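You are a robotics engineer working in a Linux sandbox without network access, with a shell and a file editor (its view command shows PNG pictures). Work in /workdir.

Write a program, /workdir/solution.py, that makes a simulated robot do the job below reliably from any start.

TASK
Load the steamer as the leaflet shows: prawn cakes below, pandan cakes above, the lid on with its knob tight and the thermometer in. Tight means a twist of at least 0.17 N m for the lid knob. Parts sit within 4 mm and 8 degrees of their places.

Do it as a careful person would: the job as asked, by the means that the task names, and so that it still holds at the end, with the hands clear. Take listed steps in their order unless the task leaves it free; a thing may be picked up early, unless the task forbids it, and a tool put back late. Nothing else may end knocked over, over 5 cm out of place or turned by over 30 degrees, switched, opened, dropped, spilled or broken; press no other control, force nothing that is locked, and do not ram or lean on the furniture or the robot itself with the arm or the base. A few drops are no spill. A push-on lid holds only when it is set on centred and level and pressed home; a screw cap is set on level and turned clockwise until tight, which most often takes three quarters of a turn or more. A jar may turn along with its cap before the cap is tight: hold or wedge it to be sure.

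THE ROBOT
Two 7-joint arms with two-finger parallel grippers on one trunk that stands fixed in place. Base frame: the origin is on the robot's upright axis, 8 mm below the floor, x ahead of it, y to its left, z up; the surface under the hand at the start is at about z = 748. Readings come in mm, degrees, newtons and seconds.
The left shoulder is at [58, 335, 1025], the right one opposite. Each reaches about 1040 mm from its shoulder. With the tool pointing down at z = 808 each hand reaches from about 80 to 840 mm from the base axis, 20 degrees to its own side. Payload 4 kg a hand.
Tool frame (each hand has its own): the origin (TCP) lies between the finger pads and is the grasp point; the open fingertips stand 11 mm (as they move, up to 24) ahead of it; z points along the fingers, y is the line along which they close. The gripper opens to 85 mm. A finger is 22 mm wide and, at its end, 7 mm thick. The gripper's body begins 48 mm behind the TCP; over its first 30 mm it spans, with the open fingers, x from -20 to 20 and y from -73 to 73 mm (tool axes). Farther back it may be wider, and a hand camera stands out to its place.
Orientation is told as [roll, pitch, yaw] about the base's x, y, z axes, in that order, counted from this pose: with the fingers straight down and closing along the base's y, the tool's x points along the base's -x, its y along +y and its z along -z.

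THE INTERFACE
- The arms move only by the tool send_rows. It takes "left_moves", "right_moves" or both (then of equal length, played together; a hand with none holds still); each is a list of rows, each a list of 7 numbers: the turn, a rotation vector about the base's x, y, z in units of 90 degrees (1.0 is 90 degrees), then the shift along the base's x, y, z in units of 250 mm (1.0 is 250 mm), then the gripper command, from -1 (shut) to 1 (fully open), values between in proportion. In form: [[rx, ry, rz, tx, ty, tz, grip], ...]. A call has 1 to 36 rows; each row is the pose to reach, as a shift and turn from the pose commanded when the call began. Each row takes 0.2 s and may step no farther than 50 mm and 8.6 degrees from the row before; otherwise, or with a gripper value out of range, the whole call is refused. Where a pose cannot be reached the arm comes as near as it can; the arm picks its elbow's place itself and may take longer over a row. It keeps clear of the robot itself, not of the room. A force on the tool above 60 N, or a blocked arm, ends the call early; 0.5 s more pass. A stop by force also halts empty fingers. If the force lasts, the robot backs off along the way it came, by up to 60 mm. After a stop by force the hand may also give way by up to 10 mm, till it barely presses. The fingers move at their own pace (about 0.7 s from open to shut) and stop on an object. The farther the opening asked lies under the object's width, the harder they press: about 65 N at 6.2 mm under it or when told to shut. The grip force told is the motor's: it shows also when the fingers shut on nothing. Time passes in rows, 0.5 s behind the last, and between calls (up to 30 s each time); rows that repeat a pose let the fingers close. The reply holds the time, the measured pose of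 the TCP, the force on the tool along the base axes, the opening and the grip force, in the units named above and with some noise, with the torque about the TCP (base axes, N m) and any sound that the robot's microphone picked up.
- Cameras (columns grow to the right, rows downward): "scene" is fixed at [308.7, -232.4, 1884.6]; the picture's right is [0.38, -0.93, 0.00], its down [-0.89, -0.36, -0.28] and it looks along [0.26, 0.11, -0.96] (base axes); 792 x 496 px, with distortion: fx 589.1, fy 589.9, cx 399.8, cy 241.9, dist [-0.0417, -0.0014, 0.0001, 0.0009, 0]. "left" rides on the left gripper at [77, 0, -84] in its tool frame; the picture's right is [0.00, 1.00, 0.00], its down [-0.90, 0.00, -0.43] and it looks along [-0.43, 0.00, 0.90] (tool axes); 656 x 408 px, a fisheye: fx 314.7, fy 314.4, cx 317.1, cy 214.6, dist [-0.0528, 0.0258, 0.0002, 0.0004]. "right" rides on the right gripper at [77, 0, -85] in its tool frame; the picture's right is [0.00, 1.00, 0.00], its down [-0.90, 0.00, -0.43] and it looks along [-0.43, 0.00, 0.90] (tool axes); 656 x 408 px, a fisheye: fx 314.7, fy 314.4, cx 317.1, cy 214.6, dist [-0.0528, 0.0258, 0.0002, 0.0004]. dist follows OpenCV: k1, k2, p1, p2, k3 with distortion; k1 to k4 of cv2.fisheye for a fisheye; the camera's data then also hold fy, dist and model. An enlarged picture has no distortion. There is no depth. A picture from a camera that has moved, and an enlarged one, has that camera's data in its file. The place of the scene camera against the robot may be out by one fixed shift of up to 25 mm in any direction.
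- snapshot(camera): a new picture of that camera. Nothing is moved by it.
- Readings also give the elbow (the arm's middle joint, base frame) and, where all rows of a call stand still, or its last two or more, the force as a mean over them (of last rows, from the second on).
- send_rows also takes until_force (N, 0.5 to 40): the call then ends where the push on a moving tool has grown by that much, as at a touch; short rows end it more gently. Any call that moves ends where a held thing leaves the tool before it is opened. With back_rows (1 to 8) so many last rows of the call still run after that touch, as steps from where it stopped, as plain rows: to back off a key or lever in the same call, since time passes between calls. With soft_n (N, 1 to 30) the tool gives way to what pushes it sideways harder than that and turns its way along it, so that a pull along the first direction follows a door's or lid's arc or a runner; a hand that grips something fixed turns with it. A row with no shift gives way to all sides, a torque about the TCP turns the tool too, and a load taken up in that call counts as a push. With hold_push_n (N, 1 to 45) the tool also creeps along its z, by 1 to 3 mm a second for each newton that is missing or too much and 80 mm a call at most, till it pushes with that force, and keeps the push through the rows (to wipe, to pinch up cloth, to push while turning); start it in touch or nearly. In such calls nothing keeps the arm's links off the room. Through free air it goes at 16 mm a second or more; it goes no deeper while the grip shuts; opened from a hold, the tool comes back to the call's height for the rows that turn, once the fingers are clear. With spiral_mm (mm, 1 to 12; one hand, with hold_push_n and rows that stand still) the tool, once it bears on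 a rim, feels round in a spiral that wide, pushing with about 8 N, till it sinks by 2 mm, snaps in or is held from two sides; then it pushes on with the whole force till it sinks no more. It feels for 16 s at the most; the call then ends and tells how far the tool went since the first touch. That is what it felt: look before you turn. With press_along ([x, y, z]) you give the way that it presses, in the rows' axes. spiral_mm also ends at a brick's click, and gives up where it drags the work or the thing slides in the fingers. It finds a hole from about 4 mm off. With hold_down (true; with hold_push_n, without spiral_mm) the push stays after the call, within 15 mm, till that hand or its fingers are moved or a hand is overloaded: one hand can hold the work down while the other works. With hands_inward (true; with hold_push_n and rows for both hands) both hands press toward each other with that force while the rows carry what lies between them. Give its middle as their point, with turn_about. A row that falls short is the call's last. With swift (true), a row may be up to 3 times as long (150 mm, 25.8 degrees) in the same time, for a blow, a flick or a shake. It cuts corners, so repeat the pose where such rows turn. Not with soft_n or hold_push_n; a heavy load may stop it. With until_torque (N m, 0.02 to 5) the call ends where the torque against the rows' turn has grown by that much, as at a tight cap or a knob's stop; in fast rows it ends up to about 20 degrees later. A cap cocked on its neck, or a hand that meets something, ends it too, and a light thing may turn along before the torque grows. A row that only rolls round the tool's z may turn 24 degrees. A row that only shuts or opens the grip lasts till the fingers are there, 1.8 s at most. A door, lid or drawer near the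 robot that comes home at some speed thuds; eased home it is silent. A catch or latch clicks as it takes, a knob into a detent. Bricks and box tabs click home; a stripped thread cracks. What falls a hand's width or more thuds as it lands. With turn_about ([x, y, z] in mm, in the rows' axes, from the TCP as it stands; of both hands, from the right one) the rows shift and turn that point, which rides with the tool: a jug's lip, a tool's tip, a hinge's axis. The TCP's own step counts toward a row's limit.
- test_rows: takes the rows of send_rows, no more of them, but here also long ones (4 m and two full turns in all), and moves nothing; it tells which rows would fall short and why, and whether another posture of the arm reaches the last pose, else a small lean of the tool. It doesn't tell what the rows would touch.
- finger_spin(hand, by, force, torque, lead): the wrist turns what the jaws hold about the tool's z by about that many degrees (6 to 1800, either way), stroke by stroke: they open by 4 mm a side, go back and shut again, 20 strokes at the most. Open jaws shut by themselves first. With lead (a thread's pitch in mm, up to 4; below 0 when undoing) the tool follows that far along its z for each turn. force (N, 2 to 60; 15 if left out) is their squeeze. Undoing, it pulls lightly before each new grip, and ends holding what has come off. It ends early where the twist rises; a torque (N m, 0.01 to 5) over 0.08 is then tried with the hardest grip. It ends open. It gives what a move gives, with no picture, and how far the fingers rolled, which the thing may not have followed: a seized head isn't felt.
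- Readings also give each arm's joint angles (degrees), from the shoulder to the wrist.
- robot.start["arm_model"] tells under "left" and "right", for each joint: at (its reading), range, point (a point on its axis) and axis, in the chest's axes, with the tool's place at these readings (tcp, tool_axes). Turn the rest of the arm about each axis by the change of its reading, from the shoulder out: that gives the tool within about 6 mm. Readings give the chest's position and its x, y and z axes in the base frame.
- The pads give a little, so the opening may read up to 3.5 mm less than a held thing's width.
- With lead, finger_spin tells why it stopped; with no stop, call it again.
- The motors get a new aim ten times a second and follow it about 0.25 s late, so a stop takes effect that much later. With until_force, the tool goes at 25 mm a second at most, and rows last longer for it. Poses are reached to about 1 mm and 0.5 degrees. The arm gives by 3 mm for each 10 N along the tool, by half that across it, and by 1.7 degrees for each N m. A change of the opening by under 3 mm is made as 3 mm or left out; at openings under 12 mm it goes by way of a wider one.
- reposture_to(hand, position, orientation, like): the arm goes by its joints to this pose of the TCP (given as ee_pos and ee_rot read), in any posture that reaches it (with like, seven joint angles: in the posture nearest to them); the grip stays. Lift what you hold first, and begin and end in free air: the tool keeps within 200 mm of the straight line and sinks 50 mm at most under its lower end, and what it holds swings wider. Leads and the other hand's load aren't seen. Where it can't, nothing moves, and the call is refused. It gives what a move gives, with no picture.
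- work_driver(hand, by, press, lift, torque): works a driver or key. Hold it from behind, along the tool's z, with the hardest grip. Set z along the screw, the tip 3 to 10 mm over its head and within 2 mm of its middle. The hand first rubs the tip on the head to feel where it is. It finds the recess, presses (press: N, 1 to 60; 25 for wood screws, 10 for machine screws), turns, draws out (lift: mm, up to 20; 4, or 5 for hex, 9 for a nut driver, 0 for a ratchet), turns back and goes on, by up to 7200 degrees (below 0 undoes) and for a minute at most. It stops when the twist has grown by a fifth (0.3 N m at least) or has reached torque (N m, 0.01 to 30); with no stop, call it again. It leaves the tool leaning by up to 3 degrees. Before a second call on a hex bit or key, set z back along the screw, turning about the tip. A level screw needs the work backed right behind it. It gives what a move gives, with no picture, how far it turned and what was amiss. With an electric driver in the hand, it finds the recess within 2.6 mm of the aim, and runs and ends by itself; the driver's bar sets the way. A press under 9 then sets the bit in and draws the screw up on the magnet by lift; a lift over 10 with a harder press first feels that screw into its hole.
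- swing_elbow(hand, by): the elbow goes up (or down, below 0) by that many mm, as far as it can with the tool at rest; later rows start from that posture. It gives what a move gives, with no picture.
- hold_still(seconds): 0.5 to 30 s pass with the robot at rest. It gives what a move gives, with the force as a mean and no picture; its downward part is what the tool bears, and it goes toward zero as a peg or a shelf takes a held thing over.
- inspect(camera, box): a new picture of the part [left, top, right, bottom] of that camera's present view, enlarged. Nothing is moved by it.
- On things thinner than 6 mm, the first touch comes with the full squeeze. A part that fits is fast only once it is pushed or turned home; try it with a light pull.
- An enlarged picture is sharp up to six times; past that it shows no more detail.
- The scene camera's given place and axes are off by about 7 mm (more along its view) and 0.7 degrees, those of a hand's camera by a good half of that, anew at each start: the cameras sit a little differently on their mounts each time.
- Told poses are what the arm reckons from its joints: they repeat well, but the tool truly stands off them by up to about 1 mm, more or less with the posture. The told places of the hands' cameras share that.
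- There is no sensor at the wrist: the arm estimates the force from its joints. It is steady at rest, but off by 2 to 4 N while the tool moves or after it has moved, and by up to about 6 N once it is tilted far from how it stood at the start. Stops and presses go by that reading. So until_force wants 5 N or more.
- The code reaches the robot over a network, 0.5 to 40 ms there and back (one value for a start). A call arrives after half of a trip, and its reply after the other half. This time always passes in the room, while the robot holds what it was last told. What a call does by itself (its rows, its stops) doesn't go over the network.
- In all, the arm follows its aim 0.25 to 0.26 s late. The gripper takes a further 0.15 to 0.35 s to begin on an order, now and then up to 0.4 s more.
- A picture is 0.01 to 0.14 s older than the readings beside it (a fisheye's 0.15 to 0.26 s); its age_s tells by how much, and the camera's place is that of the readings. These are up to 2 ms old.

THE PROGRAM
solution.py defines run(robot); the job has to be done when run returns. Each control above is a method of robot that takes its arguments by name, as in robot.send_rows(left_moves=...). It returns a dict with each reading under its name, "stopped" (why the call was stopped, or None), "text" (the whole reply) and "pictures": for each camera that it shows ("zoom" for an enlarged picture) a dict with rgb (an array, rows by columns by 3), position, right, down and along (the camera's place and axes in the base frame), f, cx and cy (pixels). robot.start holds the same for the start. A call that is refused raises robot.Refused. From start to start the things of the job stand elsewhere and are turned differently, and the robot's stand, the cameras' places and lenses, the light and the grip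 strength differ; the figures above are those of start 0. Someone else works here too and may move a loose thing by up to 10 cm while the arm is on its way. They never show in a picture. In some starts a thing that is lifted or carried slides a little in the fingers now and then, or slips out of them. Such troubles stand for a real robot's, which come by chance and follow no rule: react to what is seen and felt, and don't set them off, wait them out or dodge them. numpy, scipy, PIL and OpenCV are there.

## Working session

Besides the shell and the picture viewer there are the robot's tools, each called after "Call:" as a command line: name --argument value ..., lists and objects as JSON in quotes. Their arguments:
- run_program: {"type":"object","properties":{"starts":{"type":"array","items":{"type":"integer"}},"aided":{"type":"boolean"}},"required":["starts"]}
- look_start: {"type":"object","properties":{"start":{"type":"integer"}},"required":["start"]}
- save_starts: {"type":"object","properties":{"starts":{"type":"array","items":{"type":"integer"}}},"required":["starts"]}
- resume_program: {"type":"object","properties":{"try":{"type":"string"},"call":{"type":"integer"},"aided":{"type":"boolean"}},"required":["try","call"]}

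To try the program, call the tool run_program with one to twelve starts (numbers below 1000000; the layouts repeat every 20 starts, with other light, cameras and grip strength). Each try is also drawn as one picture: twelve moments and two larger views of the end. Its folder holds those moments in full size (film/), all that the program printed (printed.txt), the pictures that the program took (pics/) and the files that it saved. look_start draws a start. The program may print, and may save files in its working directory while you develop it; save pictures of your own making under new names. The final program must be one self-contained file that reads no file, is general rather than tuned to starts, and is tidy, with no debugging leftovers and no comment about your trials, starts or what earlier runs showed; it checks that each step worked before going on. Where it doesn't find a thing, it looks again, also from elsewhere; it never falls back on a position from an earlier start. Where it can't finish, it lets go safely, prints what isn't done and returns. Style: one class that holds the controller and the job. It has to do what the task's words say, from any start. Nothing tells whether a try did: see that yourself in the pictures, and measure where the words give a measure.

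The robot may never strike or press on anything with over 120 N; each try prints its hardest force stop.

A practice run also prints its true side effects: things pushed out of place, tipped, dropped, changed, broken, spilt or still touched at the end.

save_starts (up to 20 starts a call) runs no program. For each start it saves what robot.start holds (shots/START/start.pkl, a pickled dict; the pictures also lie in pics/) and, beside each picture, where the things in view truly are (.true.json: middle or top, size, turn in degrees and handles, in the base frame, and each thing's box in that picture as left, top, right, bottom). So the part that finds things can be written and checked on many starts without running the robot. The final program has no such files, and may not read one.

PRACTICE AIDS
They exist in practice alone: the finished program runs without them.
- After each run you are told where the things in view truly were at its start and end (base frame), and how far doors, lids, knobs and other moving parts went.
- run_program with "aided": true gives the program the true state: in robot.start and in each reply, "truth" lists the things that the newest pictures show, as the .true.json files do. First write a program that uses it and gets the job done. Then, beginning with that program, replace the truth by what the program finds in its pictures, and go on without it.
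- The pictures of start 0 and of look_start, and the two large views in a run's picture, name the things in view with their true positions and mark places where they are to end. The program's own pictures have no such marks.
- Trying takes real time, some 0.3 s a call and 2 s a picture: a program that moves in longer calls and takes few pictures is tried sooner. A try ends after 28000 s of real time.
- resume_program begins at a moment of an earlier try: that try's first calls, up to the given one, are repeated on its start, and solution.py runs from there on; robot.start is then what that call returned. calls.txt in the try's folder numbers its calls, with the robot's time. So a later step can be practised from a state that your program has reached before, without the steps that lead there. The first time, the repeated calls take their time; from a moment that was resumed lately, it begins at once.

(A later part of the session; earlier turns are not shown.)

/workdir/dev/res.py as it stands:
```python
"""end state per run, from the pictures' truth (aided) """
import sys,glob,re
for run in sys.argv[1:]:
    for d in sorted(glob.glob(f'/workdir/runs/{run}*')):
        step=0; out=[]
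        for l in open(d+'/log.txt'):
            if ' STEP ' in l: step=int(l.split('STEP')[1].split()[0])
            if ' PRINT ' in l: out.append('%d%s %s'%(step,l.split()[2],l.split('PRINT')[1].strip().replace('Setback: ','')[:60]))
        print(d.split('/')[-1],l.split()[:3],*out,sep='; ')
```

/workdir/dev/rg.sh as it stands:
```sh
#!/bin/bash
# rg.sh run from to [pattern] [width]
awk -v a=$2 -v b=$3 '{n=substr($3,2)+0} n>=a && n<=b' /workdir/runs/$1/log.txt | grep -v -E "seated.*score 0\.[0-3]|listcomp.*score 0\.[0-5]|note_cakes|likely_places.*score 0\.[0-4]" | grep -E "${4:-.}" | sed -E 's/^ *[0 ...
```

Call:
run_program --starts '[403,406,408,410,412,413,414,415,416,417,418,419]' --aided true

```text
start 403: the program ran to its end; ended at 1085 s after 504 calls; force stops 0; side effects: none; picture: runs/063_start403/film.png
truly, at the start (base frame, mm): steamer pot middle [469.0, -3.0, 775.0], turned -87.0 degrees; steamer tier middle [538.0, 226.0, 760.0], turned -90.0 degrees; prawn rice cake middle [514.0, 403.0, 750.0], turned 6.0 degrees; prawn rice cake middle [380.0, 198.0, 750.0], turned 169.0 degrees; prawn rice cake middle [376.0, 477.0, 750.0], turned -29.0 degrees; prawn rice cake middle [341.0, 374.0, 750.0], turned 132.0 degrees; prawn rice cake middle [589.0, 377.0, 750.0], turned 4.0 degrees; steamer tier middle [538.0, -240.0, 760.0], turned -92.0 degrees; pandan rice cake middle [432.0, 383.0, 750.0], turned 56.0 degrees; pandan rice cake middle [291.0, 151.0, 750.0], turned 0.0 degrees; pandan rice cake middle [357.0, 279.0, 750.0], turned -161.0 degrees; pandan rice cake middle [336.0, -176.0, 750.0], turned 165.0 degrees; pandan rice cake middle [389.0, -251.0, 750.0], turned 0.0 degrees; steamer lid middle [380.0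, -391.0, 763.0], turned -92.0 degrees; thermometer middle [414.0, -578.0, 747.0], turned 125.0 degrees; lid knob middle [713.0, -335.0, 749.0], turned -74.0 degrees
truly, at the end (base frame, mm): steamer pot middle [469.0, -3.0, 775.0], turned -87.0 degrees; steamer tier middle [471.0, -4.0, 828.0], turned -88.0 degrees; prawn rice cake middle [514.0, -33.0, 825.0], turned -176.0 degrees; steamer tier middle [471.0, -3.0, 866.0], turned -90.0 degrees; pandan rice cake middle [515.0, -34.0, 863.0], turned 12.0 degrees; pandan rice cake middle [454.0, 48.0, 863.0], turned -38.0 degrees; pandan rice cake middle [417.0, -4.0, 863.0], turned -148.0 degrees; pandan rice cake middle [514.0, 28.0, 863.0], turned -178.0 degrees; pandan rice cake middle [455.0, -55.0, 863.0], turned 16.0 degrees; steamer lid middle [470.0, -3.0, 907.0], turned -87.0 degrees; thermometer middle [414.0, -578.0, 747.0], turned 125.0 degrees; lid knob middle [470.0, -3.0, 933.0], turned -14.0 degrees; thermometer rest middle [541.0, -455.0, 754.0], turned -92.0 degrees; slotted steel die middle [336.0, -697.0, 747.0], turned -92.0 degrees
drop at 149
Setback: the upper tier slipped out of the right hand
drop at 61
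Setback: the lid slipped out of the right hand
lid off by 10
The steamer is loaded.

start 406: the program ran to its end; ended at 1049 s after 483 calls; force stops 0; side effects: none; picture: runs/063_start406/film.png
truly, at the start (base frame, mm): steamer pot middle [515.0, 9.0, 783.0], turned -90.0 degrees; steamer tier middle [621.0, 226.0, 768.0], turned -88.0 degrees; prawn rice cake middle [374.0, 446.0, 758.0], turned -43.0 degrees; prawn rice cake middle [383.0, 305.0, 758.0], turned 136.0 degrees; prawn rice cake middle [464.0, 408.0, 758.0], turned -153.0 degrees; prawn rice cake middle [479.0, 329.0, 758.0], turned -1.0 degrees; prawn rice cake middle [586.0, 381.0, 758.0], turned 133.0 degrees; steamer tier middle [561.0, -233.0, 768.0], turned -90.0 degrees; pandan rice cake middle [570.0, 466.0, 758.0], turned 149.0 degrees; pandan rice cake middle [359.0, 170.0, 758.0], turned -104.0 degrees; pandan rice cake middle [467.0, 198.0, 758.0], turned -17.0 degrees; pandan rice cake middle [692.0, 55.0, 758.0], turned 103.0 degrees; pandan rice cake middle [391.0, -259.0, 758.0], turned 69.0 degrees; steamer lid middle [436.0, -511.0, 771.0], turned -167.0 degrees; thermometer middle [706.0, -369.0, 766.0], turned -65.0 degrees; lid knob middle [392.0, -187.0, 757.0], turned 75.0 degrees
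truly, at the end (base frame, mm): steamer pot middle [517.0, 5.0, 783.0], turned -91.0 degrees; steamer tier middle [519.0, 5.0, 836.0], turned -91.0 degrees; prawn rice cake middle [503.0, 56.0, 833.0], turned 122.0 degrees; steamer tier middle [518.0, 4.0, 874.0], turned -19.0 degrees; pandan rice cake middle [503.0, 54.0, 871.0], turned 137.0 degrees; pandan rice cake middle [561.0, -28.0, 871.0], turned -129.0 degrees; pandan rice cake middle [465.0, 6.0, 871.0], turned 6.0 degrees; pandan rice cake middle [561.0, 35.0, 871.0], turned 79.0 degrees; pandan rice cake middle [501.0, -46.0, 871.0], turned 104.0 degrees; steamer lid middle [518.0, 4.0, 915.0], turned -91.0 degrees; thermometer middle [706.0, -369.0, 766.0], turned -65.0 degrees; lid knob middle [518.0, 4.0, 941.0], turned 123.0 degrees; thermometer rest middle [612.0, -431.0, 762.0], turned -90.0 degrees; slotted steel die middle [416.0, -680.0, 755.0], turned -90.0 degrees; wooden cradle middle [540.0, -781.0, 753.0], turned -90.0 degrees; brass die middle [410.0, -770.0, 755.0], turned -90.0 degrees
drop at 96
Setback: the upper tier slipped out of the right hand
drop at 152
Setback: the lid slipped out of the right hand
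lid off by 11
The steamer is loaded.

start 408: the program ran to its end; ended at 1005 s after 459 calls; force stops 0; side effects: none; picture: runs/063_start408/film.png
truly, at the start (base frame, mm): steamer pot middle [526.0, -107.0, 778.0], turned -92.0 degrees; steamer tier middle [650.0, 151.0, 763.0], turned -107.0 degrees; prawn rice cake middle [409.0, 288.0, 753.0], turned -92.0 degrees; prawn rice cake middle [389.0, 50.0, 753.0], turned 114.0 degrees; prawn rice cake middle [469.0, 217.0, 753.0], turned -80.0 degrees; prawn rice cake middle [551.0, 364.0, 753.0], turned 41.0 degrees; prawn rice cake middle [385.0, 219.0, 753.0], turned 22.0 degrees; steamer tier middle [605.0, -335.0, 763.0], turned -92.0 degrees; pandan rice cake middle [470.0, 58.0, 753.0], turned -103.0 degrees; pandan rice cake middle [398.0, 360.0, 753.0], turned 63.0 degrees; pandan rice cake middle [485.0, 128.0, 753.0], turned -104.0 degrees; pandan rice cake middle [346.0, -148.0, 753.0], turned 22.0 degrees; pandan rice cake middle [461.0, -279.0, 753.0], turned -27.0 degrees; steamer lid middle [455.0, -579.0, 766.0], turned -103.0 degrees; thermometer middle [627.0, -486.0, 756.0], turned -45.0 degrees; lid knob middle [372.0, -373.0, 752.0], turned -36.0 degrees
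truly, at the end (base frame, mm): steamer pot middle [526.0, -107.0, 778.0], turned -92.0 degrees; steamer tier middle [524.0, -106.0, 831.0], turned -164.0 degrees; prawn rice cake middle [506.0, -157.0, 828.0], turned -150.0 degrees; steamer tier middle [525.0, -106.0, 869.0], turned -20.0 degrees; pandan rice cake middle [472.0, -104.0, 866.0], turned 15.0 degrees; pandan rice cake middle [507.0, -156.0, 866.0], turned -179.0 degrees; pandan rice cake middle [510.0, -56.0, 866.0], turned -129.0 degrees; pandan rice cake middle [568.0, -138.0, 866.0], turned -100.0 degrees; pandan rice cake middle [569.0, -76.0, 866.0], turned -5.0 degrees; steamer lid middle [526.0, -106.0, 910.0], turned -92.0 degrees; thermometer middle [627.0, -486.0, 756.0], turned -45.0 degrees; lid knob middle [526.0, -106.0, 936.0], turned 0.0 degrees; thermometer rest middle [608.0, -551.0, 757.0], turned -92.0 degrees; slotted steel die middle [404.0, -793.0, 750.0], turned -92.0 degrees; wooden cradle middle [525.0, -898.0, 748.0], turned -92.0 degrees
drop at 94
Setback: the upper tier slipped out of the right hand
drop at 140
Setback: the lid slipped out of the right hand
lid off by 12
The steamer is loaded.

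start 410: the program ran to its end; ended at 1009 s after 361 calls; force stops 0; side effects: none; picture: runs/063_start410/film.png
truly, at the start (base frame, mm): steamer pot middle [433.0, 2.0, 768.0], turned 96.0 degrees; steamer tier middle [581.0, 265.0, 753.0], turned -86.0 degrees; prawn rice cake middle [389.0, 381.0, 743.0], turned -162.0 degrees; prawn rice cake middle [326.0, 296.0, 743.0], turned -107.0 degrees; prawn rice cake middle [379.0, 149.0, 743.0], turned -82.0 degrees; prawn rice cake middle [436.0, 313.0, 743.0], turned -79.0 degrees; prawn rice cake middle [316.0, 447.0, 743.0], turned -1.0 degrees; steamer tier middle [592.0, -206.0, 753.0], turned -80.0 degrees; pandan rice cake middle [476.0, 461.0, 743.0], turned 110.0 degrees; pandan rice cake middle [324.0, 215.0, 743.0], turned 73.0 degrees; pandan rice cake middle [409.0, 223.0, 743.0], turned -84.0 degrees; pandan rice cake middle [366.0, -152.0, 743.0], turned 156.0 degrees; pandan rice cake middle [431.0, -258.0, 743.0], turned -33.0 degrees; steamer lid middle [463.0, -508.0, 756.0], turned 180.0 degrees; thermometer middle [771.0, -336.0, 747.0], turned -37.0 degrees; lid knob middle [715.0, -496.0, 742.0], turned -126.0 degrees
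truly, at the end (base frame, mm): steamer pot middle [433.0, 2.0, 768.0], turned 96.0 degrees; steamer tier middle [431.0, 4.0, 821.0], turned -84.0 degrees; prawn rice cake middle [379.0, -2.0, 818.0], turned 66.0 degrees; steamer tier middle [433.0, 3.0, 859.0], turned -12.0 degrees; pandan rice cake middle [411.0, 51.0, 856.0], turned 103.0 degrees; pandan rice cake middle [478.0, -24.0, 856.0], turned 67.0 degrees; pandan rice cake middle [379.0, -2.0, 856.0], turned -163.0 degrees; pandan rice cake middle [422.0, -49.0, 856.0], turned -74.0 degrees; pandan rice cake middle [473.0, 38.0, 856.0], turned -8.0 degrees; steamer lid middle [463.0, -508.0, 756.0], turned 180.0 degrees; thermometer middle [771.0, -336.0, 747.0], turned -37.0 degrees; lid knob middle [715.0, -496.0, 742.0], turned -126.0 degrees; thermometer rest middle [623.0, -428.0, 747.0], turned -85.0 degrees; slotted steel die middle [452.0, -696.0, 740.0], turned -85.0 degrees; wooden cradle middle [586.0, -783.0, 738.0], turned -85.0 degrees; brass die middle [456.0, -786.0, 740.0], turned -85.0 degrees
drop at 98
Setback: the upper tier slipped out of the right hand
Setback: the right arm does not get to its pose
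Setback: the right arm does not get to its pose
Setback: the right arm does not get to its pose
Setback: the right arm does not get to its pose
Setback: the right arm does not get to its pose
Setback: the right arm does not get to its pose
Setback: the right arm does not get to its pose
Not done: the lid, the knob, tightening the knob, straightening the lid

start 412: the program ran to its end; ended at 1624 s after 560 calls; force stops 0; side effects: none; picture: runs/063_start412/film.png
truly, at the start (base frame, mm): steamer pot middle [584.0, -51.0, 774.0], turned -93.0 degrees; steamer tier middle [703.0, 163.0, 759.0], turned -7.0 degrees; prawn rice cake middle [454.0, 101.0, 749.0], turned -65.0 degrees; prawn rice cake middle [442.0, 418.0, 749.0], turned 172.0 degrees; prawn rice cake middle [536.0, 400.0, 749.0], turned 146.0 degrees; prawn rice cake middle [715.0, 331.0, 749.0], turned -140.0 degrees; prawn rice cake middle [466.0, 312.0, 749.0], turned 158.0 degrees; steamer tier middle [689.0, -273.0, 759.0], turned -90.0 degrees; pandan rice cake middle [555.0, 276.0, 749.0], turned -9.0 degrees; pandan rice cake middle [390.0, -32.0, 749.0], turned -121.0 degrees; pandan rice cake middle [538.0, 188.0, 749.0], turned -84.0 degrees; pandan rice cake middle [476.0, -198.0, 749.0], turned 105.0 degrees; pandan rice cake middle [510.0, -282.0, 749.0], turned 53.0 degrees; steamer lid middle [488.0, -477.0, 762.0], turned -92.0 degrees; thermometer middle [800.0, -485.0, 752.0], turned -136.0 degrees; lid knob middle [634.0, -410.0, 748.0], turned -153.0 degrees
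truly, at the end (base frame, mm): steamer pot middle [584.0, -51.0, 774.0], turned -93.0 degrees; steamer tier middle [584.0, -51.0, 827.0], turned -21.0 degrees; prawn rice cake middle [531.0, -48.0, 824.0], turned 156.0 degrees; steamer tier middle [584.0, -51.0, 865.0], turned -93.0 degrees; pandan rice cake middle [571.0, -1.0, 862.0], turned -71.0 degrees; pandan rice cake middle [532.0, -49.0, 862.0], turned 57.0 degrees; pandan rice cake middle [626.0, -85.0, 862.0], turned -110.0 degrees; pandan rice cake middle [628.0, -21.0, 862.0], turned 175.0 degrees; pandan rice cake middle [566.0, -100.0, 862.0], turned -177.0 degrees; steamer lid middle [561.0, -183.0, 831.0], turned -77.0 degrees; thermometer middle [800.0, -485.0, 752.0], turned -136.0 degrees; lid knob middle [634.0, -410.0, 748.0], turned -153.0 degrees; thermometer rest middle [653.0, -511.0, 753.0], turned -92.0 degrees; slotted steel die middle [448.0, -753.0, 746.0], turned -92.0 degrees
Setback: the prawn cake 9 is not where it was
drop at 54
Setback: the upper tier slipped out of the right hand
drop at 136
Setback: the lid slipped out of the right hand
Setback: the lid is nowhere to be seen
Setback: the lid is nowhere to be seen
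Setback: the lid is nowhere to be seen
Setback: the lid is nowhere to be seen
Setback: the lid is nowhere to be seen
Setback: the lid is nowhere to be seen
Not done: the lid, the knob, tightening the knob, straightening the lid

start 413: the program ran to its end; ended at 1251 s after 514 calls; force stops 0; side effects: none; picture: runs/063_start413/film.png
truly, at the start (base frame, mm): steamer pot middle [540.0, 27.0, 782.0], turned -94.0 degrees; steamer tier middle [573.0, 263.0, 767.0], turned -84.0 degrees; prawn rice cake middle [596.0, 505.0, 757.0], turned 6.0 degrees; prawn rice cake middle [596.0, 415.0, 757.0], turned 60.0 degrees; prawn rice cake middle [449.0, 498.0, 757.0], turned -19.0 degrees; prawn rice cake middle [355.0, 463.0, 757.0], turned -120.0 degrees; prawn rice cake middle [462.0, 420.0, 757.0], turned -157.0 degrees; steamer tier middle [616.0, -196.0, 767.0], turned -86.0 degrees; pandan rice cake middle [359.0, 263.0, 757.0], turned -74.0 degrees; pandan rice cake middle [355.0, 183.0, 757.0], turned 87.0 degrees; pandan rice cake middle [373.0, 361.0, 757.0], turned -77.0 degrees; pandan rice cake middle [449.0, -135.0, 757.0], turned -93.0 degrees; pandan rice cake middle [469.0, -212.0, 757.0], turned -106.0 degrees; steamer lid middle [492.0, -401.0, 770.0], turned -77.0 degrees; thermometer middle [833.0, -379.0, 755.0], turned -63.0 degrees; lid knob middle [675.0, -326.0, 756.0], turned -27.0 degrees
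truly, at the end (base frame, mm): steamer pot middle [540.0, 27.0, 782.0], turned -94.0 degrees; steamer tier middle [538.0, 27.0, 835.0], turned -94.0 degrees; prawn rice cake middle [525.0, 79.0, 832.0], turned -28.0 degrees; steamer tier middle [540.0, 26.0, 873.0], turned -22.0 degrees; pandan rice cake middle [527.0, 77.0, 870.0], turned -161.0 degrees; pandan rice cake middle [579.0, -8.0, 870.0], turned 70.0 degrees; pandan rice cake middle [584.0, 54.0, 870.0], turned -68.0 degrees; pandan rice cake middle [485.0, 30.0, 870.0], turned -97.0 degrees; pandan rice cake middle [519.0, -23.0, 870.0], turned -74.0 degrees; steamer lid middle [539.0, 27.0, 914.0], turned -93.0 degrees; thermometer middle [833.0, -379.0, 755.0], turned -63.0 degrees; lid knob middle [539.0, 27.0, 940.0], turned -86.0 degrees; thermometer rest middle [643.0, -410.0, 766.0], turned -86.0 degrees; slotted steel die middle [467.0, -673.0, 754.0], turned -86.0 degrees; brass die middle [469.0, -764.0, 754.0], turned -86.0 degrees
drop at 154
Setback: the upper tier slipped out of the right hand
Setback: the pandan cake 9 is not where it was
Setback: the fingers did not close on the lid
drop at 47
Setback: the lid slipped out of the right hand
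Setback: the fingers did not close on the lid
lid off by 9
The steamer is loaded.

start 414: the program ran to its end; ended at 1128 s after 510 calls; force stops 0; side effects: none; picture: runs/063_start414/film.png
truly, at the start (base frame, mm): steamer pot middle [575.0, 102.0, 769.0], turned -84.0 degrees; steamer tier middle [619.0, 325.0, 754.0], turned 92.0 degrees; prawn rice cake middle [368.0, 564.0, 744.0], turned 77.0 degrees; prawn rice cake middle [373.0, 384.0, 744.0], turned -93.0 degrees; prawn rice cake middle [587.0, 483.0, 744.0], turned 110.0 degrees; prawn rice cake middle [455.0, 404.0, 744.0], turned -68.0 degrees; prawn rice cake middle [474.0, 524.0, 744.0], turned -81.0 degrees; steamer tier middle [645.0, -107.0, 754.0], turned -85.0 degrees; pandan rice cake middle [448.0, 257.0, 744.0], turned -81.0 degrees; pandan rice cake middle [358.0, 175.0, 744.0], turned 127.0 degrees; pandan rice cake middle [471.0, 332.0, 744.0], turned -85.0 degrees; pandan rice cake middle [453.0, -81.0, 744.0], turned -87.0 degrees; pandan rice cake middle [421.0, -175.0, 744.0], turned -4.0 degrees; steamer lid middle [506.0, -341.0, 757.0], turned 12.0 degrees; thermometer middle [477.0, -183.0, 747.0], turned 66.0 degrees; lid knob middle [801.0, -309.0, 743.0], turned 111.0 degrees
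truly, at the end (base frame, mm): steamer pot middle [576.0, 103.0, 769.0], turned -84.0 degrees; steamer tier middle [577.0, 105.0, 822.0], turned 61.0 degrees; prawn rice cake middle [554.0, 153.0, 819.0], turned -166.0 degrees; steamer tier middle [579.0, 107.0, 860.0], turned -11.0 degrees; pandan rice cake middle [624.0, 80.0, 857.0], turned -157.0 degrees; pandan rice cake middle [556.0, 155.0, 857.0], turned 13.0 degrees; pandan rice cake middle [615.0, 142.0, 857.0], turned -56.0 degrees; pandan rice cake middle [526.0, 99.0, 857.0], turned -129.0 degrees; pandan rice cake middle [569.0, 53.0, 857.0], turned 48.0 degrees; steamer lid middle [580.0, 108.0, 901.0], turned -83.0 degrees; thermometer middle [477.0, -183.0, 747.0], turned 66.0 degrees; lid knob middle [580.0, 108.0, 927.0], turned 145.0 degrees; thermometer rest middle [687.0, -327.0, 748.0], turned -85.0 degrees; slotted steel die middle [513.0, -592.0, 741.0], turned -85.0 degrees; brass die middle [515.0, -682.0, 741.0], turned -85.0 degrees
drop at 104
Setback: the upper tier slipped out of the right hand
drop at 154
Setback: the lid slipped out of the right hand
lid off by 12
The steamer is loaded.

start 415: the program ran to its end; ended at 998 s after 480 calls; force stops 0; side effects: none; picture: runs/063_start415/film.png
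truly, at the start (base frame, mm): steamer pot middle [573.0, -40.0, 772.0], turned -85.0 degrees; steamer tier middle [665.0, 233.0, 757.0], turned -88.0 degrees; prawn rice cake middle [432.0, 111.0, 747.0], turned -170.0 degrees; prawn rice cake middle [397.0, 307.0, 747.0], turned 26.0 degrees; prawn rice cake middle [430.0, 388.0, 747.0], turned 154.0 degrees; prawn rice cake middle [664.0, 419.0, 747.0], turned -28.0 degrees; prawn rice cake middle [584.0, 384.0, 747.0], turned -108.0 degrees; steamer tier middle [673.0, -256.0, 757.0], turned -88.0 degrees; pandan rice cake middle [518.0, 208.0, 747.0], turned -68.0 degrees; pandan rice cake middle [508.0, 287.0, 747.0], turned -102.0 degrees; pandan rice cake middle [509.0, 123.0, 747.0], turned -169.0 degrees; pandan rice cake middle [519.0, -192.0, 747.0], turned -76.0 degrees; pandan rice cake middle [444.0, -230.0, 747.0], turned -29.0 degrees; steamer lid middle [547.0, -467.0, 760.0], turned -92.0 degrees; thermometer middle [882.0, -391.0, 744.0], turned -132.0 degrees; lid knob middle [773.0, -410.0, 746.0], turned -102.0 degrees
truly, at the end (base frame, mm): steamer pot middle [573.0, -40.0, 772.0], turned -85.0 degrees; steamer tier middle [573.0, -40.0, 825.0], turned -86.0 degrees; prawn rice cake middle [553.0, 9.0, 822.0], turned -36.0 degrees; steamer tier middle [575.0, -41.0, 863.0], turned -84.0 degrees; pandan rice cake middle [523.0, -46.0, 860.0], turned -37.0 degrees; pandan rice cake middle [554.0, 8.0, 860.0], turned -156.0 degrees; pandan rice cake middle [621.0, -67.0, 860.0], turned -175.0 degrees; pandan rice cake middle [615.0, -5.0, 860.0], turned -46.0 degrees; pandan rice cake middle [564.0, -92.0, 860.0], turned 37.0 degrees; steamer lid middle [575.0, -40.0, 904.0], turned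 -84.0 degrees; thermometer middle [882.0, -391.0, 744.0], turned -132.0 degrees; lid knob middle [575.0, -40.0, 930.0], turned -63.0 degrees; thermometer rest middle [694.0, -470.0, 756.0], turned -88.0 degrees; slotted steel die middle [508.0, -728.0, 744.0], turned -88.0 degrees; brass die middle [507.0, -818.0, 744.0], turned -88.0 degrees
drop at 146
Setback: the upper tier slipped out of the right hand
drop at 121
Setback: the lid slipped out of the right hand
Setback: the lid does not go into its place
lid off by 4
The steamer is loaded.

start 416: the program ran to its end; ended at 982 s after 451 calls; force stops 0; side effects: none; picture: runs/063_start416/film.png
truly, at the start (base frame, mm): steamer pot middle [596.0, 47.0, 770.0], turned -82.0 degrees; steamer tier middle [658.0, 269.0, 755.0], turned -87.0 degrees; prawn rice cake middle [420.0, 224.0, 745.0], turned 91.0 degrees; prawn rice cake middle [398.0, 418.0, 745.0], turned -49.0 degrees; prawn rice cake middle [489.0, 360.0, 745.0], turned 115.0 degrees; prawn rice cake middle [568.0, 479.0, 745.0], turned 0.0 degrees; prawn rice cake middle [780.0, 441.0, 745.0], turned -63.0 degrees; steamer tier middle [696.0, -186.0, 755.0], turned -85.0 degrees; pandan rice cake middle [488.0, 447.0, 745.0], turned -102.0 degrees; pandan rice cake middle [405.0, 115.0, 745.0], turned 139.0 degrees; pandan rice cake middle [496.0, 226.0, 745.0], turned 83.0 degrees; pandan rice cake middle [527.0, -115.0, 745.0], turned 134.0 degrees; pandan rice cake middle [488.0, -217.0, 745.0], turned 46.0 degrees; steamer lid middle [530.0, -445.0, 758.0], turned -79.0 degrees; thermometer middle [829.0, -369.0, 748.0], turned 146.0 degrees; lid knob middle [764.0, -483.0, 743.0], turned 66.0 degrees
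truly, at the end (base frame, mm): steamer pot middle [596.0, 47.0, 770.0], turned -82.0 degrees; steamer tier middle [596.0, 47.0, 823.0], turned -82.0 degrees; prawn rice cake middle [633.0, 84.0, 820.0], turned 104.0 degrees; steamer tier middle [597.0, 49.0, 861.0], turned -10.0 degrees; pandan rice cake middle [634.0, 86.0, 858.0], turned -71.0 degrees; pandan rice cake middle [544.0, 42.0, 858.0], turned 75.0 degrees; pandan rice cake middle [574.0, 97.0, 858.0], turned 32.0 degrees; pandan rice cake middle [644.0, 25.0, 858.0], turned 76.0 degrees; pandan rice cake middle [588.0, -3.0, 858.0], turned 114.0 degrees; steamer lid middle [596.0, 47.0, 902.0], turned -81.0 degrees; thermometer middle [829.0, -369.0, 748.0], turned 146.0 degrees; lid knob middle [596.0, 47.0, 927.0], turned 114.0 degrees; thermometer rest middle [706.0, -397.0, 749.0], turned -87.0 degrees; slotted steel die middle [526.0, -658.0, 742.0], turned -87.0 degrees; brass die middle [526.0, -748.0, 742.0], turned -87.0 degrees
drop at 152
Setback: the upper tier slipped out of the right hand
drop at 151
Setback: the lid slipped out of the right hand
lid off by 7
The steamer is loaded.

start 417: the program ran to its end; ended at 1493 s after 519 calls; force stops 0; side effects: none; picture: runs/063_start417/film.png
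truly, at the start (base frame, mm): steamer pot middle [563.0, -46.0, 774.0], turned -86.0 degrees; steamer tier middle [581.0, 193.0, 759.0], turned -86.0 degrees; prawn rice cake middle [367.0, 431.0, 749.0], turned -75.0 degrees; prawn rice cake middle [507.0, 418.0, 749.0], turned 66.0 degrees; prawn rice cake middle [613.0, 439.0, 749.0], turned 23.0 degrees; prawn rice cake middle [735.0, 374.0, 749.0], turned 105.0 degrees; prawn rice cake middle [529.0, 339.0, 749.0], turned -96.0 degrees; steamer tier middle [659.0, -269.0, 759.0], turned -87.0 degrees; pandan rice cake middle [425.0, 197.0, 749.0], turned -79.0 degrees; pandan rice cake middle [405.0, 99.0, 749.0], turned 63.0 degrees; pandan rice cake middle [429.0, 280.0, 749.0], turned 147.0 degrees; pandan rice cake middle [435.0, -199.0, 749.0], turned 33.0 degrees; pandan rice cake middle [516.0, -305.0, 749.0], turned -94.0 degrees; steamer lid middle [490.0, -453.0, 762.0], turned -85.0 degrees; thermometer middle [627.0, -539.0, 757.0], turned 49.0 degrees; lid knob middle [753.0, -395.0, 748.0], turned 101.0 degrees
truly, at the end (base frame, mm): steamer pot middle [563.0, -46.0, 774.0], turned -86.0 degrees; steamer tier middle [562.0, -45.0, 827.0], turned -86.0 degrees; prawn rice cake middle [510.0, -48.0, 824.0], turned 24.0 degrees; steamer tier middle [564.0, -46.0, 865.0], turned -14.0 degrees; pandan rice cake middle [604.0, -12.0, 862.0], turned -16.0 degrees; pandan rice cake middle [545.0, 4.0, 862.0], turned 32.0 degrees; pandan rice cake middle [511.0, -49.0, 862.0], turned 163.0 degrees; pandan rice cake middle [550.0, -97.0, 862.0], turned 97.0 degrees; pandan rice cake middle [609.0, -75.0, 862.0], turned -174.0 degrees; steamer lid middle [534.0, -173.0, 832.0], turned -64.0 degrees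; thermometer middle [627.0, -539.0, 757.0], turned 49.0 degrees; lid knob middle [753.0, -395.0, 748.0], turned 101.0 degrees; thermometer rest middle [677.0, -477.0, 758.0], turned 93.0 degrees; slotted steel die middle [497.0, -738.0, 746.0], turned -87.0 degrees; brass die middle [498.0, -828.0, 746.0], turned -87.0 degrees
drop at 87
Setback: the upper tier slipped out of the right hand
drop at 124
Setback: the lid slipped out of the right hand
Setback: the lid is nowhere to be seen
Setback: the lid is nowhere to be seen
Setback: the lid is nowhere to be seen
Setback: the lid is nowhere to be seen
Setback: the lid is nowhere to be seen
Setback: the lid is nowhere to be seen
Not done: the lid, the knob, tightening the knob, straightening the lid

start 418: the program ran to its end; ended at 1403 s after 576 calls; force stops 0; side effects: none; picture: runs/063_start418/film.png
truly, at the start (base frame, mm): steamer pot middle [456.0, -115.0, 783.0], turned -95.0 degrees; steamer tier middle [541.0, 96.0, 768.0], turned -94.0 degrees; prawn rice cake middle [350.0, 253.0, 758.0], turned 25.0 degrees; prawn rice cake middle [366.0, 79.0, 758.0], turned 178.0 degrees; prawn rice cake middle [459.0, 279.0, 758.0], turned -149.0 degrees; prawn rice cake middle [281.0, -94.0, 758.0], turned -83.0 degrees; prawn rice cake middle [362.0, 340.0, 758.0], turned 115.0 degrees; steamer tier middle [532.0, -363.0, 768.0], turned -91.0 degrees; pandan rice cake middle [698.0, 199.0, 758.0], turned -100.0 degrees; pandan rice cake middle [384.0, 164.0, 758.0], turned -35.0 degrees; pandan rice cake middle [288.0, 143.0, 758.0], turned 34.0 degrees; pandan rice cake middle [276.0, -174.0, 758.0], turned 77.0 degrees; pandan rice cake middle [294.0, -271.0, 758.0], turned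 -59.0 degrees; steamer lid middle [355.0, -462.0, 771.0], turned -91.0 degrees; thermometer middle [521.0, -642.0, 766.0], turned -135.0 degrees; lid knob middle [647.0, -515.0, 757.0], turned -149.0 degrees
truly, at the end (base frame, mm): steamer pot middle [456.0, -115.0, 783.0], turned -95.0 degrees; steamer tier middle [455.0, -114.0, 836.0], turned -96.0 degrees; prawn rice cake middle [445.0, -63.0, 833.0], turned -42.0 degrees; prawn rice cake middle [501.0, -89.0, 833.0], turned -155.0 degrees; steamer tier middle [457.0, -116.0, 874.0], turned -24.0 degrees; pandan rice cake middle [497.0, -151.0, 871.0], turned -129.0 degrees; pandan rice cake middle [405.0, -110.0, 871.0], turned -17.0 degrees; pandan rice cake middle [446.0, -64.0, 871.0], turned 17.0 degrees; pandan rice cake middle [436.0, -165.0, 871.0], turned 48.0 degrees; pandan rice cake middle [502.0, -89.0, 871.0], turned -17.0 degrees; steamer lid middle [457.0, -116.0, 915.0], turned -96.0 degrees; thermometer middle [521.0, -642.0, 766.0], turned -135.0 degrees; lid knob middle [457.0, -116.0, 941.0], turned -109.0 degrees; thermometer rest middle [520.0, -553.0, 762.0], turned -93.0 degrees; slotted steel die middle [312.0, -792.0, 755.0], turned -93.0 degrees; wooden cradle middle [432.0, -898.0, 753.0], turned -93.0 degrees
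drop at 69
Setback: the upper tier slipped out of the right hand
drop at 111
Setback: the lid slipped out of the right hand
Setback: the lid is nowhere to be seen
Setback: the lid is nowhere to be seen
Setback: the lid is nowhere to be seen
lid off by 11
The steamer is loaded.

start 419: the program ran to its end; ended at 1763 s after 697 calls; force stops 0; side effects: none; picture: runs/063_start419/film.png
truly, at the start (base frame, mm): steamer pot middle [528.0, -111.0, 775.0], turned -90.0 degrees; steamer tier middle [668.0, 105.0, 760.0], turned -89.0 degrees; prawn rice cake middle [425.0, 300.0, 750.0], turned -96.0 degrees; prawn rice cake middle [410.0, 178.0, 750.0], turned 77.0 degrees; prawn rice cake middle [500.0, 335.0, 750.0], turned 5.0 degrees; prawn rice cake middle [679.0, 323.0, 750.0], turned 166.0 degrees; prawn rice cake middle [518.0, 247.0, 750.0], turned -62.0 degrees; steamer tier middle [634.0, -334.0, 760.0], turned -93.0 degrees; pandan rice cake middle [431.0, 377.0, 750.0], turned -5.0 degrees; pandan rice cake middle [484.0, 41.0, 750.0], turned 109.0 degrees; pandan rice cake middle [485.0, 153.0, 750.0], turned -99.0 degrees; pandan rice cake middle [495.0, -278.0, 750.0], turned -169.0 degrees; pandan rice cake middle [397.0, -342.0, 750.0], turned 81.0 degrees; steamer lid middle [484.0, -491.0, 763.0], turned -95.0 degrees; thermometer middle [650.0, -689.0, 758.0], turned -164.0 degrees; lid knob middle [716.0, -503.0, 749.0], turned 128.0 degrees
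truly, at the end (base frame, mm): steamer pot middle [528.0, -111.0, 775.0], turned -90.0 degrees; steamer tier middle [529.0, -110.0, 828.0], turned -90.0 degrees; prawn rice cake middle [513.0, -162.0, 825.0], turned 55.0 degrees; steamer tier middle [530.0, -111.0, 866.0], turned -17.0 degrees; pandan rice cake middle [514.0, -162.0, 863.0], turned -174.0 degrees; pandan rice cake middle [574.0, -80.0, 863.0], turned -95.0 degrees; pandan rice cake middle [512.0, -62.0, 863.0], turned -171.0 degrees; pandan rice cake middle [477.0, -110.0, 865.0], turned -139.0 degrees; pandan rice cake middle [573.0, -142.0, 863.0], turned 44.0 degrees; steamer lid middle [530.0, -113.0, 907.0], turned -90.0 degrees; thermometer middle [650.0, -689.0, 758.0], turned -164.0 degrees; lid knob middle [530.0, -113.0, 933.0], turned 166.0 degrees; thermometer rest middle [635.0, -549.0, 754.0], turned -93.0 degrees; slotted steel die middle [428.0, -789.0, 747.0], turned -93.0 degrees; brass die middle [419.0, -879.0, 747.0], turned -93.0 degrees; wooden cradle middle [548.0, -895.0, 745.0], turned -93.0 degrees
Setback: the prawn cake 20 slipped out of the left hand
Setback: the prawn cake 35 slipped out of the left hand
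Setback: the prawn cake 40 slipped out of the left hand
drop at 151
Setback: the upper tier slipped out of the right hand
Setback: the pandan cake 2 is not where it was
drop at 82
Setback: the lid slipped out of the right hand
lid off by 9
The steamer is loaded.
```

```bash
cd /workdir; python3 dev/res.py 063_start410 063_start413; grep -n "STEP 7" runs/063_start410/log.txt; n=$(grep "STEP 7" runs/063_start410/log.txt | awk '{print substr($3,2)}'); dev/rg.sh 063_start410 $((n-3)) $((n+14)) . 210
```

```text
063_start410; ['2310', '1009', '#361']; 5#162 the upper tier slipped out of the right hand; 7#277 the right arm does not get to its pose; 7#289 the right arm does not get to its pose; 7#302 the right arm does not get to its pose; 7#314 the right arm does not get to its pose; 7#329 the right arm does not get to its pose; 7#341 the right arm does not get to its pose; 7#354 the right arm does not get to its pose; 8#361 Not done: the lid, the knob, tightening the knob, straighten
063_start413; ['2652', '1251', '#514']; 5#157 the upper tier slipped out of the right hand; 6#216 the pandan cake 9 is not where it was; 7#299 the fingers did not close on the lid; 7#335 the lid slipped out of the right hand; 7#348 the fingers did not close on the lid; 11#514 The steamer is loaded.
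478: 847   535 #269 STEP 7 stack
#266 PIC 84 right look_at_large
#266 fit fit_turned tier [432.7 3.6 836.3] yaw 59.9 tilt 0.2 score 0.75 ERR [-0.3 0.5 0.3] yaw -0.1 ttilt 0
#266 locate look_at_large tier [432.7 3.6 836.3] yaw 59.9 tilt 0.2 score 0.75 ERR [-0.3 0.5 0.3] yaw -0.1 ttilt 0
#266 fit fit_turned tier [432.7 3.6 836.3] yaw 59.9 tilt 0.2 score 0.75 ERR [-0.3 0.5 0.3] yaw -0.1 ttilt 0
#267 PIC 85 right check_tier
#268 r travel<travel [352.6 29.5 972.3] h-18 l50 e [0.5 -0.1 0.7] 0.5 F [-1.1 0.8 0] M0.04 o 85.3 0.1 j [90 30 13 104 50 64 -127] 
#269 PIC 86 right check_tier
#269 fit <genexpr> cake [410.5 52.9 843.1] yaw -0.0 tilt 0.7 score 0.90 ERR [-0.7 1.9 0.1] yaw 0.0 ttilt 0
#269 fit <genexpr> cake [410.5 52.9 843.1] yaw -0.0 tilt 0.7 score 0.90 ERR [-0.7 1.9 0.1] yaw 0.0 ttilt 0
#269 fit <genexpr> cake [378.3 -0.4 844.3] yaw 0.0 tilt 0.3 score 0.95 ERR [-0.7 1.7 1.3] yaw 0.0 ttilt 0
#269 fit <genexpr> cake [378.3 -0.4 844.3] yaw 0.0 tilt 0.3 score 0.95 ERR [-0.7 1.7 1.3] yaw 0.0 ttilt 0
#269 fit <genexpr> cake [421.9 -47.8 842.7] yaw 0.0 tilt 0.5 score 0.90 ERR [-0.2 1.3 -0.3] yaw 0.0 ttilt 0
#269 fit <genexpr> cake [421.9 -47.8 842.7] yaw 0.0 tilt 0.5 score 0.90 ERR [-0.2 1.3 -0.3] yaw 0.0 ttilt 0
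#269 fit <genexpr> cake [477.5 -22.4 843.2] yaw 0.0 tilt 0.1 score 0.94 ERR [-0.6 1.6 0.2] yaw 0.0 ttilt 0
#269 fit <genexpr> cake [477.5 -22.4 843.1] yaw 0.0 tilt 0.1 score 0.94 ERR [-0.5 1.6 0.1] yaw 0.0 ttilt 0
#269 fit <genexpr> cake [472.5 39.7 843.1] yaw -0.0 tilt 0.3 score 0.94 ERR [-0.5 1.7 0] yaw 0.0 ttilt 0
#269 fit <genexpr> cake [472.5 39.7 843.1] yaw 0.0 tilt 0.3 score 0.94 ERR [-0.5 1.7 0.1] yaw 0.0 ttilt 0
#269 STEP 7 stack
#270 r travel<travel [403 14 1011.1] h-18 l25 e [0.7 0.6 0.6] 0.3 F [-0.5 -0.1 -0.2] M-0.08 o 85.3 0.0 j [66 21 8 92 24 63 -88] 
#271 PIC 87 right look_at_large
#271 fit fit_turned tier [432.5 3.6 836.1] yaw 59.9 tilt 0.2 score 0.75 ERR [-0.5 0.6 0.1] yaw -0.1 ttilt 0
#271 locate look_at_large tier [432.5 3.6 836.1] yaw 59.9 tilt 0.2 score 0.75 ERR [-0.5 0.6 0.1] yaw -0.1 ttilt 0
#271 fit fit_turned tier [432.5 3.6 836.1] yaw 59.9 tilt 0.2 score 0.75 ERR [-0.5 0.6 0.1] yaw -0.1 ttilt 0
#272 r travel<travel [478.6 -225.6 1053.8] h-62 l5 e [0.2 0.1 0.4] 0.3 F [1.4 0.4 -0.3] M0.03 o 85.3 0.1 j [25 18 20 84 -11 81 -66] 
#273 PIC 88 right look_around
#273 fit fit_turned lid [415.2 29.7 842.9] yaw -0.3 tilt 5.5 score 0.63 ERR [-45.8 536.2 112.8] yaw 179.7 ttilt 0
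#274 r travel<travel [600.2 -155.7 1053.7] h-62 l5 e [-0.3 -0.5 0.3] 0.3 F [0.6 -0.9 -0.3] M0.07 o 85.3 0.1 j [23 38 18 52 -16 93 -71] 
#275 PIC 89 right look_around
#275 fit fit_turned lid [428.4 18.9 853.9] yaw 0.3 tilt 6.1 score 0.58 ERR [-33.5 524.4 123.8] yaw -179.7 ttilt 0
#276 r travel<travel [226.7 -49.1 1047.6] h-17 l42 e [27.5 -7.7 1.9] 4.6 F [-0.1 0.8 0.2] M0.02 o 85.3 0.1 j [86 9 -12 112 41 80 -130] ["right hand out of reach, approached as far as the arm can: row 15 (row 15
#277 r travel<travel [227 -49.1 1047.7] h-17 l42 e [27.8 -7.7 2] 4.8 F [-0.1 0.8 0.2] M0.02 o 85.3 0.1 j [86 9 -12 112 41 80 -130] ["right hand out of reach, approached as far as the arm can: row 1 (row 1: the 
#277 PRINT Setback: the right arm does not get to its pose
#277 TRACE ['persist', 'stack', 'examine', 'look_around', 'look_down', 'travel', 'travel'] the right arm does not get to its pose
#278 l move<set_opening [519.9 411.5 970] h-0 l0 e [-0.1 -0.2 -0.2] 0.3 F [0.3 0.8 0.8] M-0.16 o 62.0 0.0 j [-22 26 -18 88 8 67 3] 
#279 l move<let_go [520.2 411.6 1000.1] h-0 l0 e [0.2 -0.1 -0.1] 0.3 F [0.1 1.1 0.6] M-0.23 o 62.0 0.0 j [-22 25 -18 84 8 72 4] 
#279 TRACE ['persist', 'stack', 'examine', 'look_around', 'look_down', 'travel', 'travel'] the right arm does not get to its pose
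#280 r move<set_opening [227 -49.1 1047.7] h-17 l42 e [0 0 0] 0.0 F [-0.1 0.7 0.2] M0.03 o 85.3 0.0 j [86 9 -12 112 41 80 -130] 
#281 r move<let_go [226.5 -49.2 1077.9] h-17 l42 e [-0.5 -0.1 0.2] 0.2 F [0.3 1.3 -1] M-0.16 o 85.3 0.1 j [85 7 -12 109 40 84 -125] 
#282 r travel<travel [401.5 13.6 1010.1] h-18 l25 e [-0.6 0.2 -0.4] 0.2 F [-0.6 -0.5 -0.3] M0.20 o 85.3 0.1 j [62 21 2 93 27 63 -90] 
#283 PIC 90 right look_at_large
#283 fit fit_turned tier [432.6 3.9 836.4] yaw 59.9 tilt 0.1 score 0.77 ERR [-0.5 0.9 0.4] yaw -0.1 ttilt 0
#283 locate look_at_large tier [432.6 3.9 836.4] yaw 59.9 tilt 0.1 score 0.77 ERR [-0.5 0.9 0.4] yaw -0.1 ttilt 0
#283 fit fit_turned tier [433.5 5.8 837.3] yaw 59.4 tilt 10.8 score 0.53 ERR [-1.3 -1.1 0.9] yaw -0.6 ttilt 0
```

```bash
cd /workdir; for s in 412 417 418; do grep -A3 "look_around" runs/063_start$s/log.txt | grep "lid" | sed -E 's/^ *[0-9]+ +[0-9]+ //; s/ +/ /g' | head -5; done; grep -B5 "PRINT.*did not close" runs/063_start413/log.txt | sed -E 's/^ *[0-9]+ +[0-9]+ //; s/ +/ /g' | cut -c1-170; grep -E "locate look_at_large" runs/063_start414/log.txt | sed -E 's/^ *[0-9]+ +[0-9]+ //; s/ +/ /g; s/locate look_at_large steamer//'
```

```text
#298 fit fit_turned steamer lid [595. -82.5 894.7] yaw 0.1 tilt 9.5 score 0.60 ERR [105. 390.7 158.3] yaw 92.1 ttilt 0
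#302 fit fit_turned steamer lid [590.3 -65.7 898.3] yaw -0.8 tilt 3.9 score 0.63 ERR [103.6 412.5 162.2] yaw 91.2 ttilt 0
#304 fit fit_turned steamer lid [583. -58.3 888.6] yaw -0.0 tilt 4.0 score 0.62 ERR [ 96.7 418.4 152.5] yaw 92.0 ttilt 0
#326 fit fit_turned steamer lid [587.1 -56.4 885.9] yaw -0.0 tilt 0.7 score 0.54 ERR [ 25.9 126.9 80.9] yaw 77.0 ttilt 68
#328 fit fit_turned steamer lid [584.3 -54. 881.9] yaw -0.4 tilt 8.5 score 0.56 ERR [ 23.1 132.9 76.7] yaw 76.6 ttilt 68
#263 fit fit_turned steamer lid [558.5 -36. 862.9] yaw 0.2 tilt 8.9 score 0.62 ERR [ 71.6 414.5 126.6] yaw 85.2 ttilt 0
#265 fit fit_turned steamer lid [577.5 -54.4 868.4] yaw 21.7 tilt 61.3 score 0.59 ERR [108.3 389.2 118.9] yaw 106.7 ttilt 0
#267 fit fit_turned steamer lid [559.4 -56.5 892.8] yaw -0.1 tilt 2.5 score 0.66 ERR [ 70.4 397.1 156.8] yaw 84.9 ttilt 0
#289 fit fit_turned steamer lid [463.9 81.2 745.7] yaw -1.3 tilt 17.4 score 0.54 ERR [-77.7 252.4 -61.5] yaw 62.7 ttilt 69
#291 fit fit_turned steamer lid [559.5 -40. 864.3] yaw -0.1 tilt 6.8 score 0.50 ERR [ 27.9 131.1 58.1] yaw 63.9 ttilt 69
#272 fit fit_turned steamer lid [ 354.8 -461.8 743.4] yaw -0.0 tilt 1.0 score 0.67 ERR [ 0.2 0.2 -1.6] yaw 91.0 ttilt 0
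#291 fit fit_turned steamer lid [ 458.3 -116.8 891.5] yaw 0.2 tilt 1.0 score 0.57 ERR [ 40.6 127.4 76.5] yaw 72.2 ttilt 68
#293 fit fit_turned steamer lid [466.6 -99.4 885.2] yaw -0.8 tilt 7.5 score 0.54 ERR [ 51.2 146.8 70. ] yaw 71.2 ttilt 68
#297 fit fit_turned steamer lid [ 470.6 -125. 875.2] yaw 4.9 tilt 36.2 score 0.57 ERR [ 60.3 105.7 55.2] yaw 76.9 ttilt 68
#299 fit fit_turned steamer lid [ 468.3 -114.4 890.9] yaw -0.1 tilt 10.9 score 0.57 ERR [ 55.2 130.1 75.5] yaw 71.9 ttilt 68
#295 fit grasp steamer lid [540.3 31. 862.2] yaw 76.1 tilt 4.6 score 0.36 ERR [ 50.4 431.8 118.2] yaw 153.1 ttilt 0
#296 r move<grasp [542. 33.7 942.1] h144 l8 e [-0.6 0.1 0.1] 0.2 F [ 1.9 -0.9 -0.3] M-0.09 o 40.0 0.1 j [ 29 49 -30 57 30 82 89] 
#297 r move<grasp [541.1 32.2 911.1] h144 l8 e [-0.7 -0.3 -0.9] 0.2 F [-0.6 -3.1 -1.8] M-0.08 o 40.0 0.0 j [ 29 50 -29 61 31 77 87] 
#298 r move<set_opening [541.3 32.2 911.8] h144 l8 e [-0.5 -0.3 -0.2] 0.2 F [ 0.7 -2.8 -0.3] M-0.08 o 0.0 28.8 j [ 29 50 -29 61 31 77 87] 
#299 r move<set_opening [541.3 32.2 911.8] h144 l8 e [-0.5 -0.3 -0.2] 0.2 F [ 0.8 -2.6 -0.3] M-0.08 o 44.4 0.0 j [ 29 50 -29 61 31 77 87] 
#299 PRINT Setback: the fingers did not close on the lid
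--
#344 fit grasp steamer lid [540.8 27. 888.8] yaw 0.2 tilt 1.6 score 0.41 ERR [ 26.8 208.7 144.8] yaw 95.2 ttilt 0
#345 r move<grasp [539.9 27.6 966.6] h84 l2 e [-0.7 -0.8 -0.4] 0.3 F [ 0.1 -2.8 -0.5] M0.12 o 40.0 0.0 j [ 29 45 -19 55 15 82 39] 
#346 r move<grasp [539.3 27.9 936.1] h84 l2 e [-1.4 -0.4 -0.9] 0.3 F [ 1.2 -2.9 -1. ] M0.02 o 40.0 0.0 j [ 29 46 -19 59 15 78 38] 
#347 r move<set_opening [539.6 28.1 937.4] h84 l2 e [-1.1 -0.2 0.4] 0.3 F [ 0.4 -2.8 -1. ] M-0.03 o 0.0 30.1 j [ 29 46 -19 59 15 78 38] 
#348 r move<set_opening [539.5 28.1 937.3] h84 l2 e [-1.2 -0.2 0.3] 0.3 F [ 0.6 -2.8 -1. ] M-0.02 o 45.2 0.2 j [ 29 46 -19 59 15 78 38] 
#348 PRINT Setback: the fingers did not close on the lid
#9  tier [621.6 327.8 726.6] yaw 20.0 tilt 0.7 score 0.95 ERR [ 2.9 2.8 -4.4] yaw -0.0 ttilt 0
#22  tier [ 644.4 -109.1 729.4] yaw 58.3 tilt 0.3 score 0.98 ERR [-0.6 -2.2 -1.6] yaw -0.7 ttilt 0
#34  pot [575. 102.4 732.1] yaw 96.2 tilt 0.0 score 0.94 ERR [0. 0.4 1.1] yaw 0.2 ttilt 0
#53  pot [574.5 102.7 732.1] yaw 96.4 tilt 0.0 score 0.93 ERR [-0.5 0.7 1.1] yaw 0.4 ttilt 0
#55  tier [617.5 325. 731.2] yaw 20.0 tilt 0.1 score 0.97 ERR [-1.5 -0.1 0.2] yaw 0.0 ttilt 0
#69  tier [573.1 102.1 800.2] yaw 60.5 tilt 0.2 score 0.94 ERR [0.2 0.1 1.2] yaw 0.5 ttilt 0
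#142  tier [572.8 102.1 801. ] yaw 60.3 tilt 0.3 score 0.71 ERR [-0.1 0. 2. ] yaw 0.3 ttilt 0
#147  tier [572.7 102.3 800. ] yaw 60.4 tilt 0.3 score 0.72 ERR [-0.3 0.2 1. ] yaw 0.4 ttilt 0
#149  tier [ 644.5 -107.4 732.2] yaw 58.5 tilt 0.2 score 0.97 ERR [-0.5 -0.3 1.2] yaw -0.5 ttilt 0
#163  tier [571.6 71.1 837. ] yaw 21.1 tilt 1.7 score 0.20 ERR [ -2.1 -31.7 38. ] yaw 32.1 ttilt 0
#171  tier [611.7 2.9 788. ] yaw 57.8 tilt 0.3 score 0.28 ERR [ -5.2 16.8 -10. ] yaw 10.8 ttilt 59
#173  tier [572.8 103.2 800.5] yaw 60.5 tilt 0.3 score 0.67 ERR [-0.1 0.1 1.5] yaw -0.5 ttilt 0
#175  tier [612.4 3. 788.1] yaw 57.2 tilt 0.9 score 0.28 ERR [-5. 17. -9.9] yaw 10.2 ttilt 59
#190  tier [573.1 102.5 838.2] yaw 60.1 tilt 0.2 score 0.94 ERR [-1. -0.5 1.2] yaw 0.1 ttilt 0
#264  tier [573.6 102.5 838.1] yaw 60.0 tilt 0.2 score 0.73 ERR [-0.4 -0.4 1.1] yaw 0.0 ttilt 0
#271  tier [573.2 102.4 838.8] yaw 60.0 tilt 0.1 score 0.72 ERR [-0.7 -0.6 1.8] yaw 0.0 ttilt 0
#275  lid [574.8 99.5 844.8] yaw 10.1 tilt 0.6 score 0.00 ERR [ 69.1 440.5 113.8] yaw -1.9 ttilt 0
#285  lid [ 505.2 -340.7 732.6] yaw 12.0 tilt 0.2 score 0.90 ERR [-0.8 0.3 1.6] yaw -0.0 ttilt 0
#299  lid [562.7 38.3 874.1] yaw -77.3 tilt 10.5 score 0.18 ERR [11.1 73.1 74.7] yaw -48.3 ttilt 66
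#305  lid [568.8 14.5 825. ] yaw 31.9 tilt 10.7 score 0.00 ERR [17.4 46.3 25.5] yaw 60.9 ttilt 66
#307  tier [573.8 104.3 838.4] yaw 60.2 tilt 0.3 score 0.71 ERR [-0.3 0.2 1.4] yaw 0.2 ttilt 0
#309  lid [560.7 -1. 805.7] yaw -115.0 tilt 12.1 score 0.00 ERR [ 8.9 35.4 6.1] yaw -86.0 ttilt 66
#324  lid [573. 103.3 875.9] yaw -94.5 tilt 1.3 score 0.87 ERR [-1.2 0.8 0.9] yaw 0.5 ttilt 0
#338  lid [573.5 102.8 876.7] yaw -73.0 tilt 1.3 score 0.85 ERR [-1.8 1.3 1.7] yaw -0.0 ttilt 0
#352  lid [574.5 102.4 876.4] yaw -83.9 tilt 1.2 score 0.87 ERR [-0.8 0.9 1.4] yaw 0.1 ttilt 0
#380  lid [574.9 101.6 876.3] yaw -84.0 tilt 0.2 score 0.86 ERR [-0.1 -0.3 1.3] yaw -0.0 ttilt 0
#466  lid [573.6 104.2 876.5] yaw -84.9 tilt 0.7 score 0.89 ERR [-0.5 0.5 1.5] yaw 0.1 ttilt 0
#476  lid [568.2 96.2 880.1] yaw -84.0 tilt 6.5 score 0.88 ERR [-1.2 -0.4 2. ] yaw -0.0 ttilt 7
#487  lid [575. 103.8 876.3] yaw -84.1 tilt 0.4 score 0.88 ERR [ 0.1 -0.1 1.3] yaw -0.1 ttilt 0
#498  lid [578.2 107.9 876.6] yaw -83.3 tilt 0.6 score 0.87 ERR [-0.9 1.2 1.6] yaw -0.3 ttilt 0
#509  lid [580. 108.1 876.2] yaw -82.8 tilt 0.4 score 0.89 ERR [-0.1 0.3 1.2] yaw 0.2 ttilt 0
```

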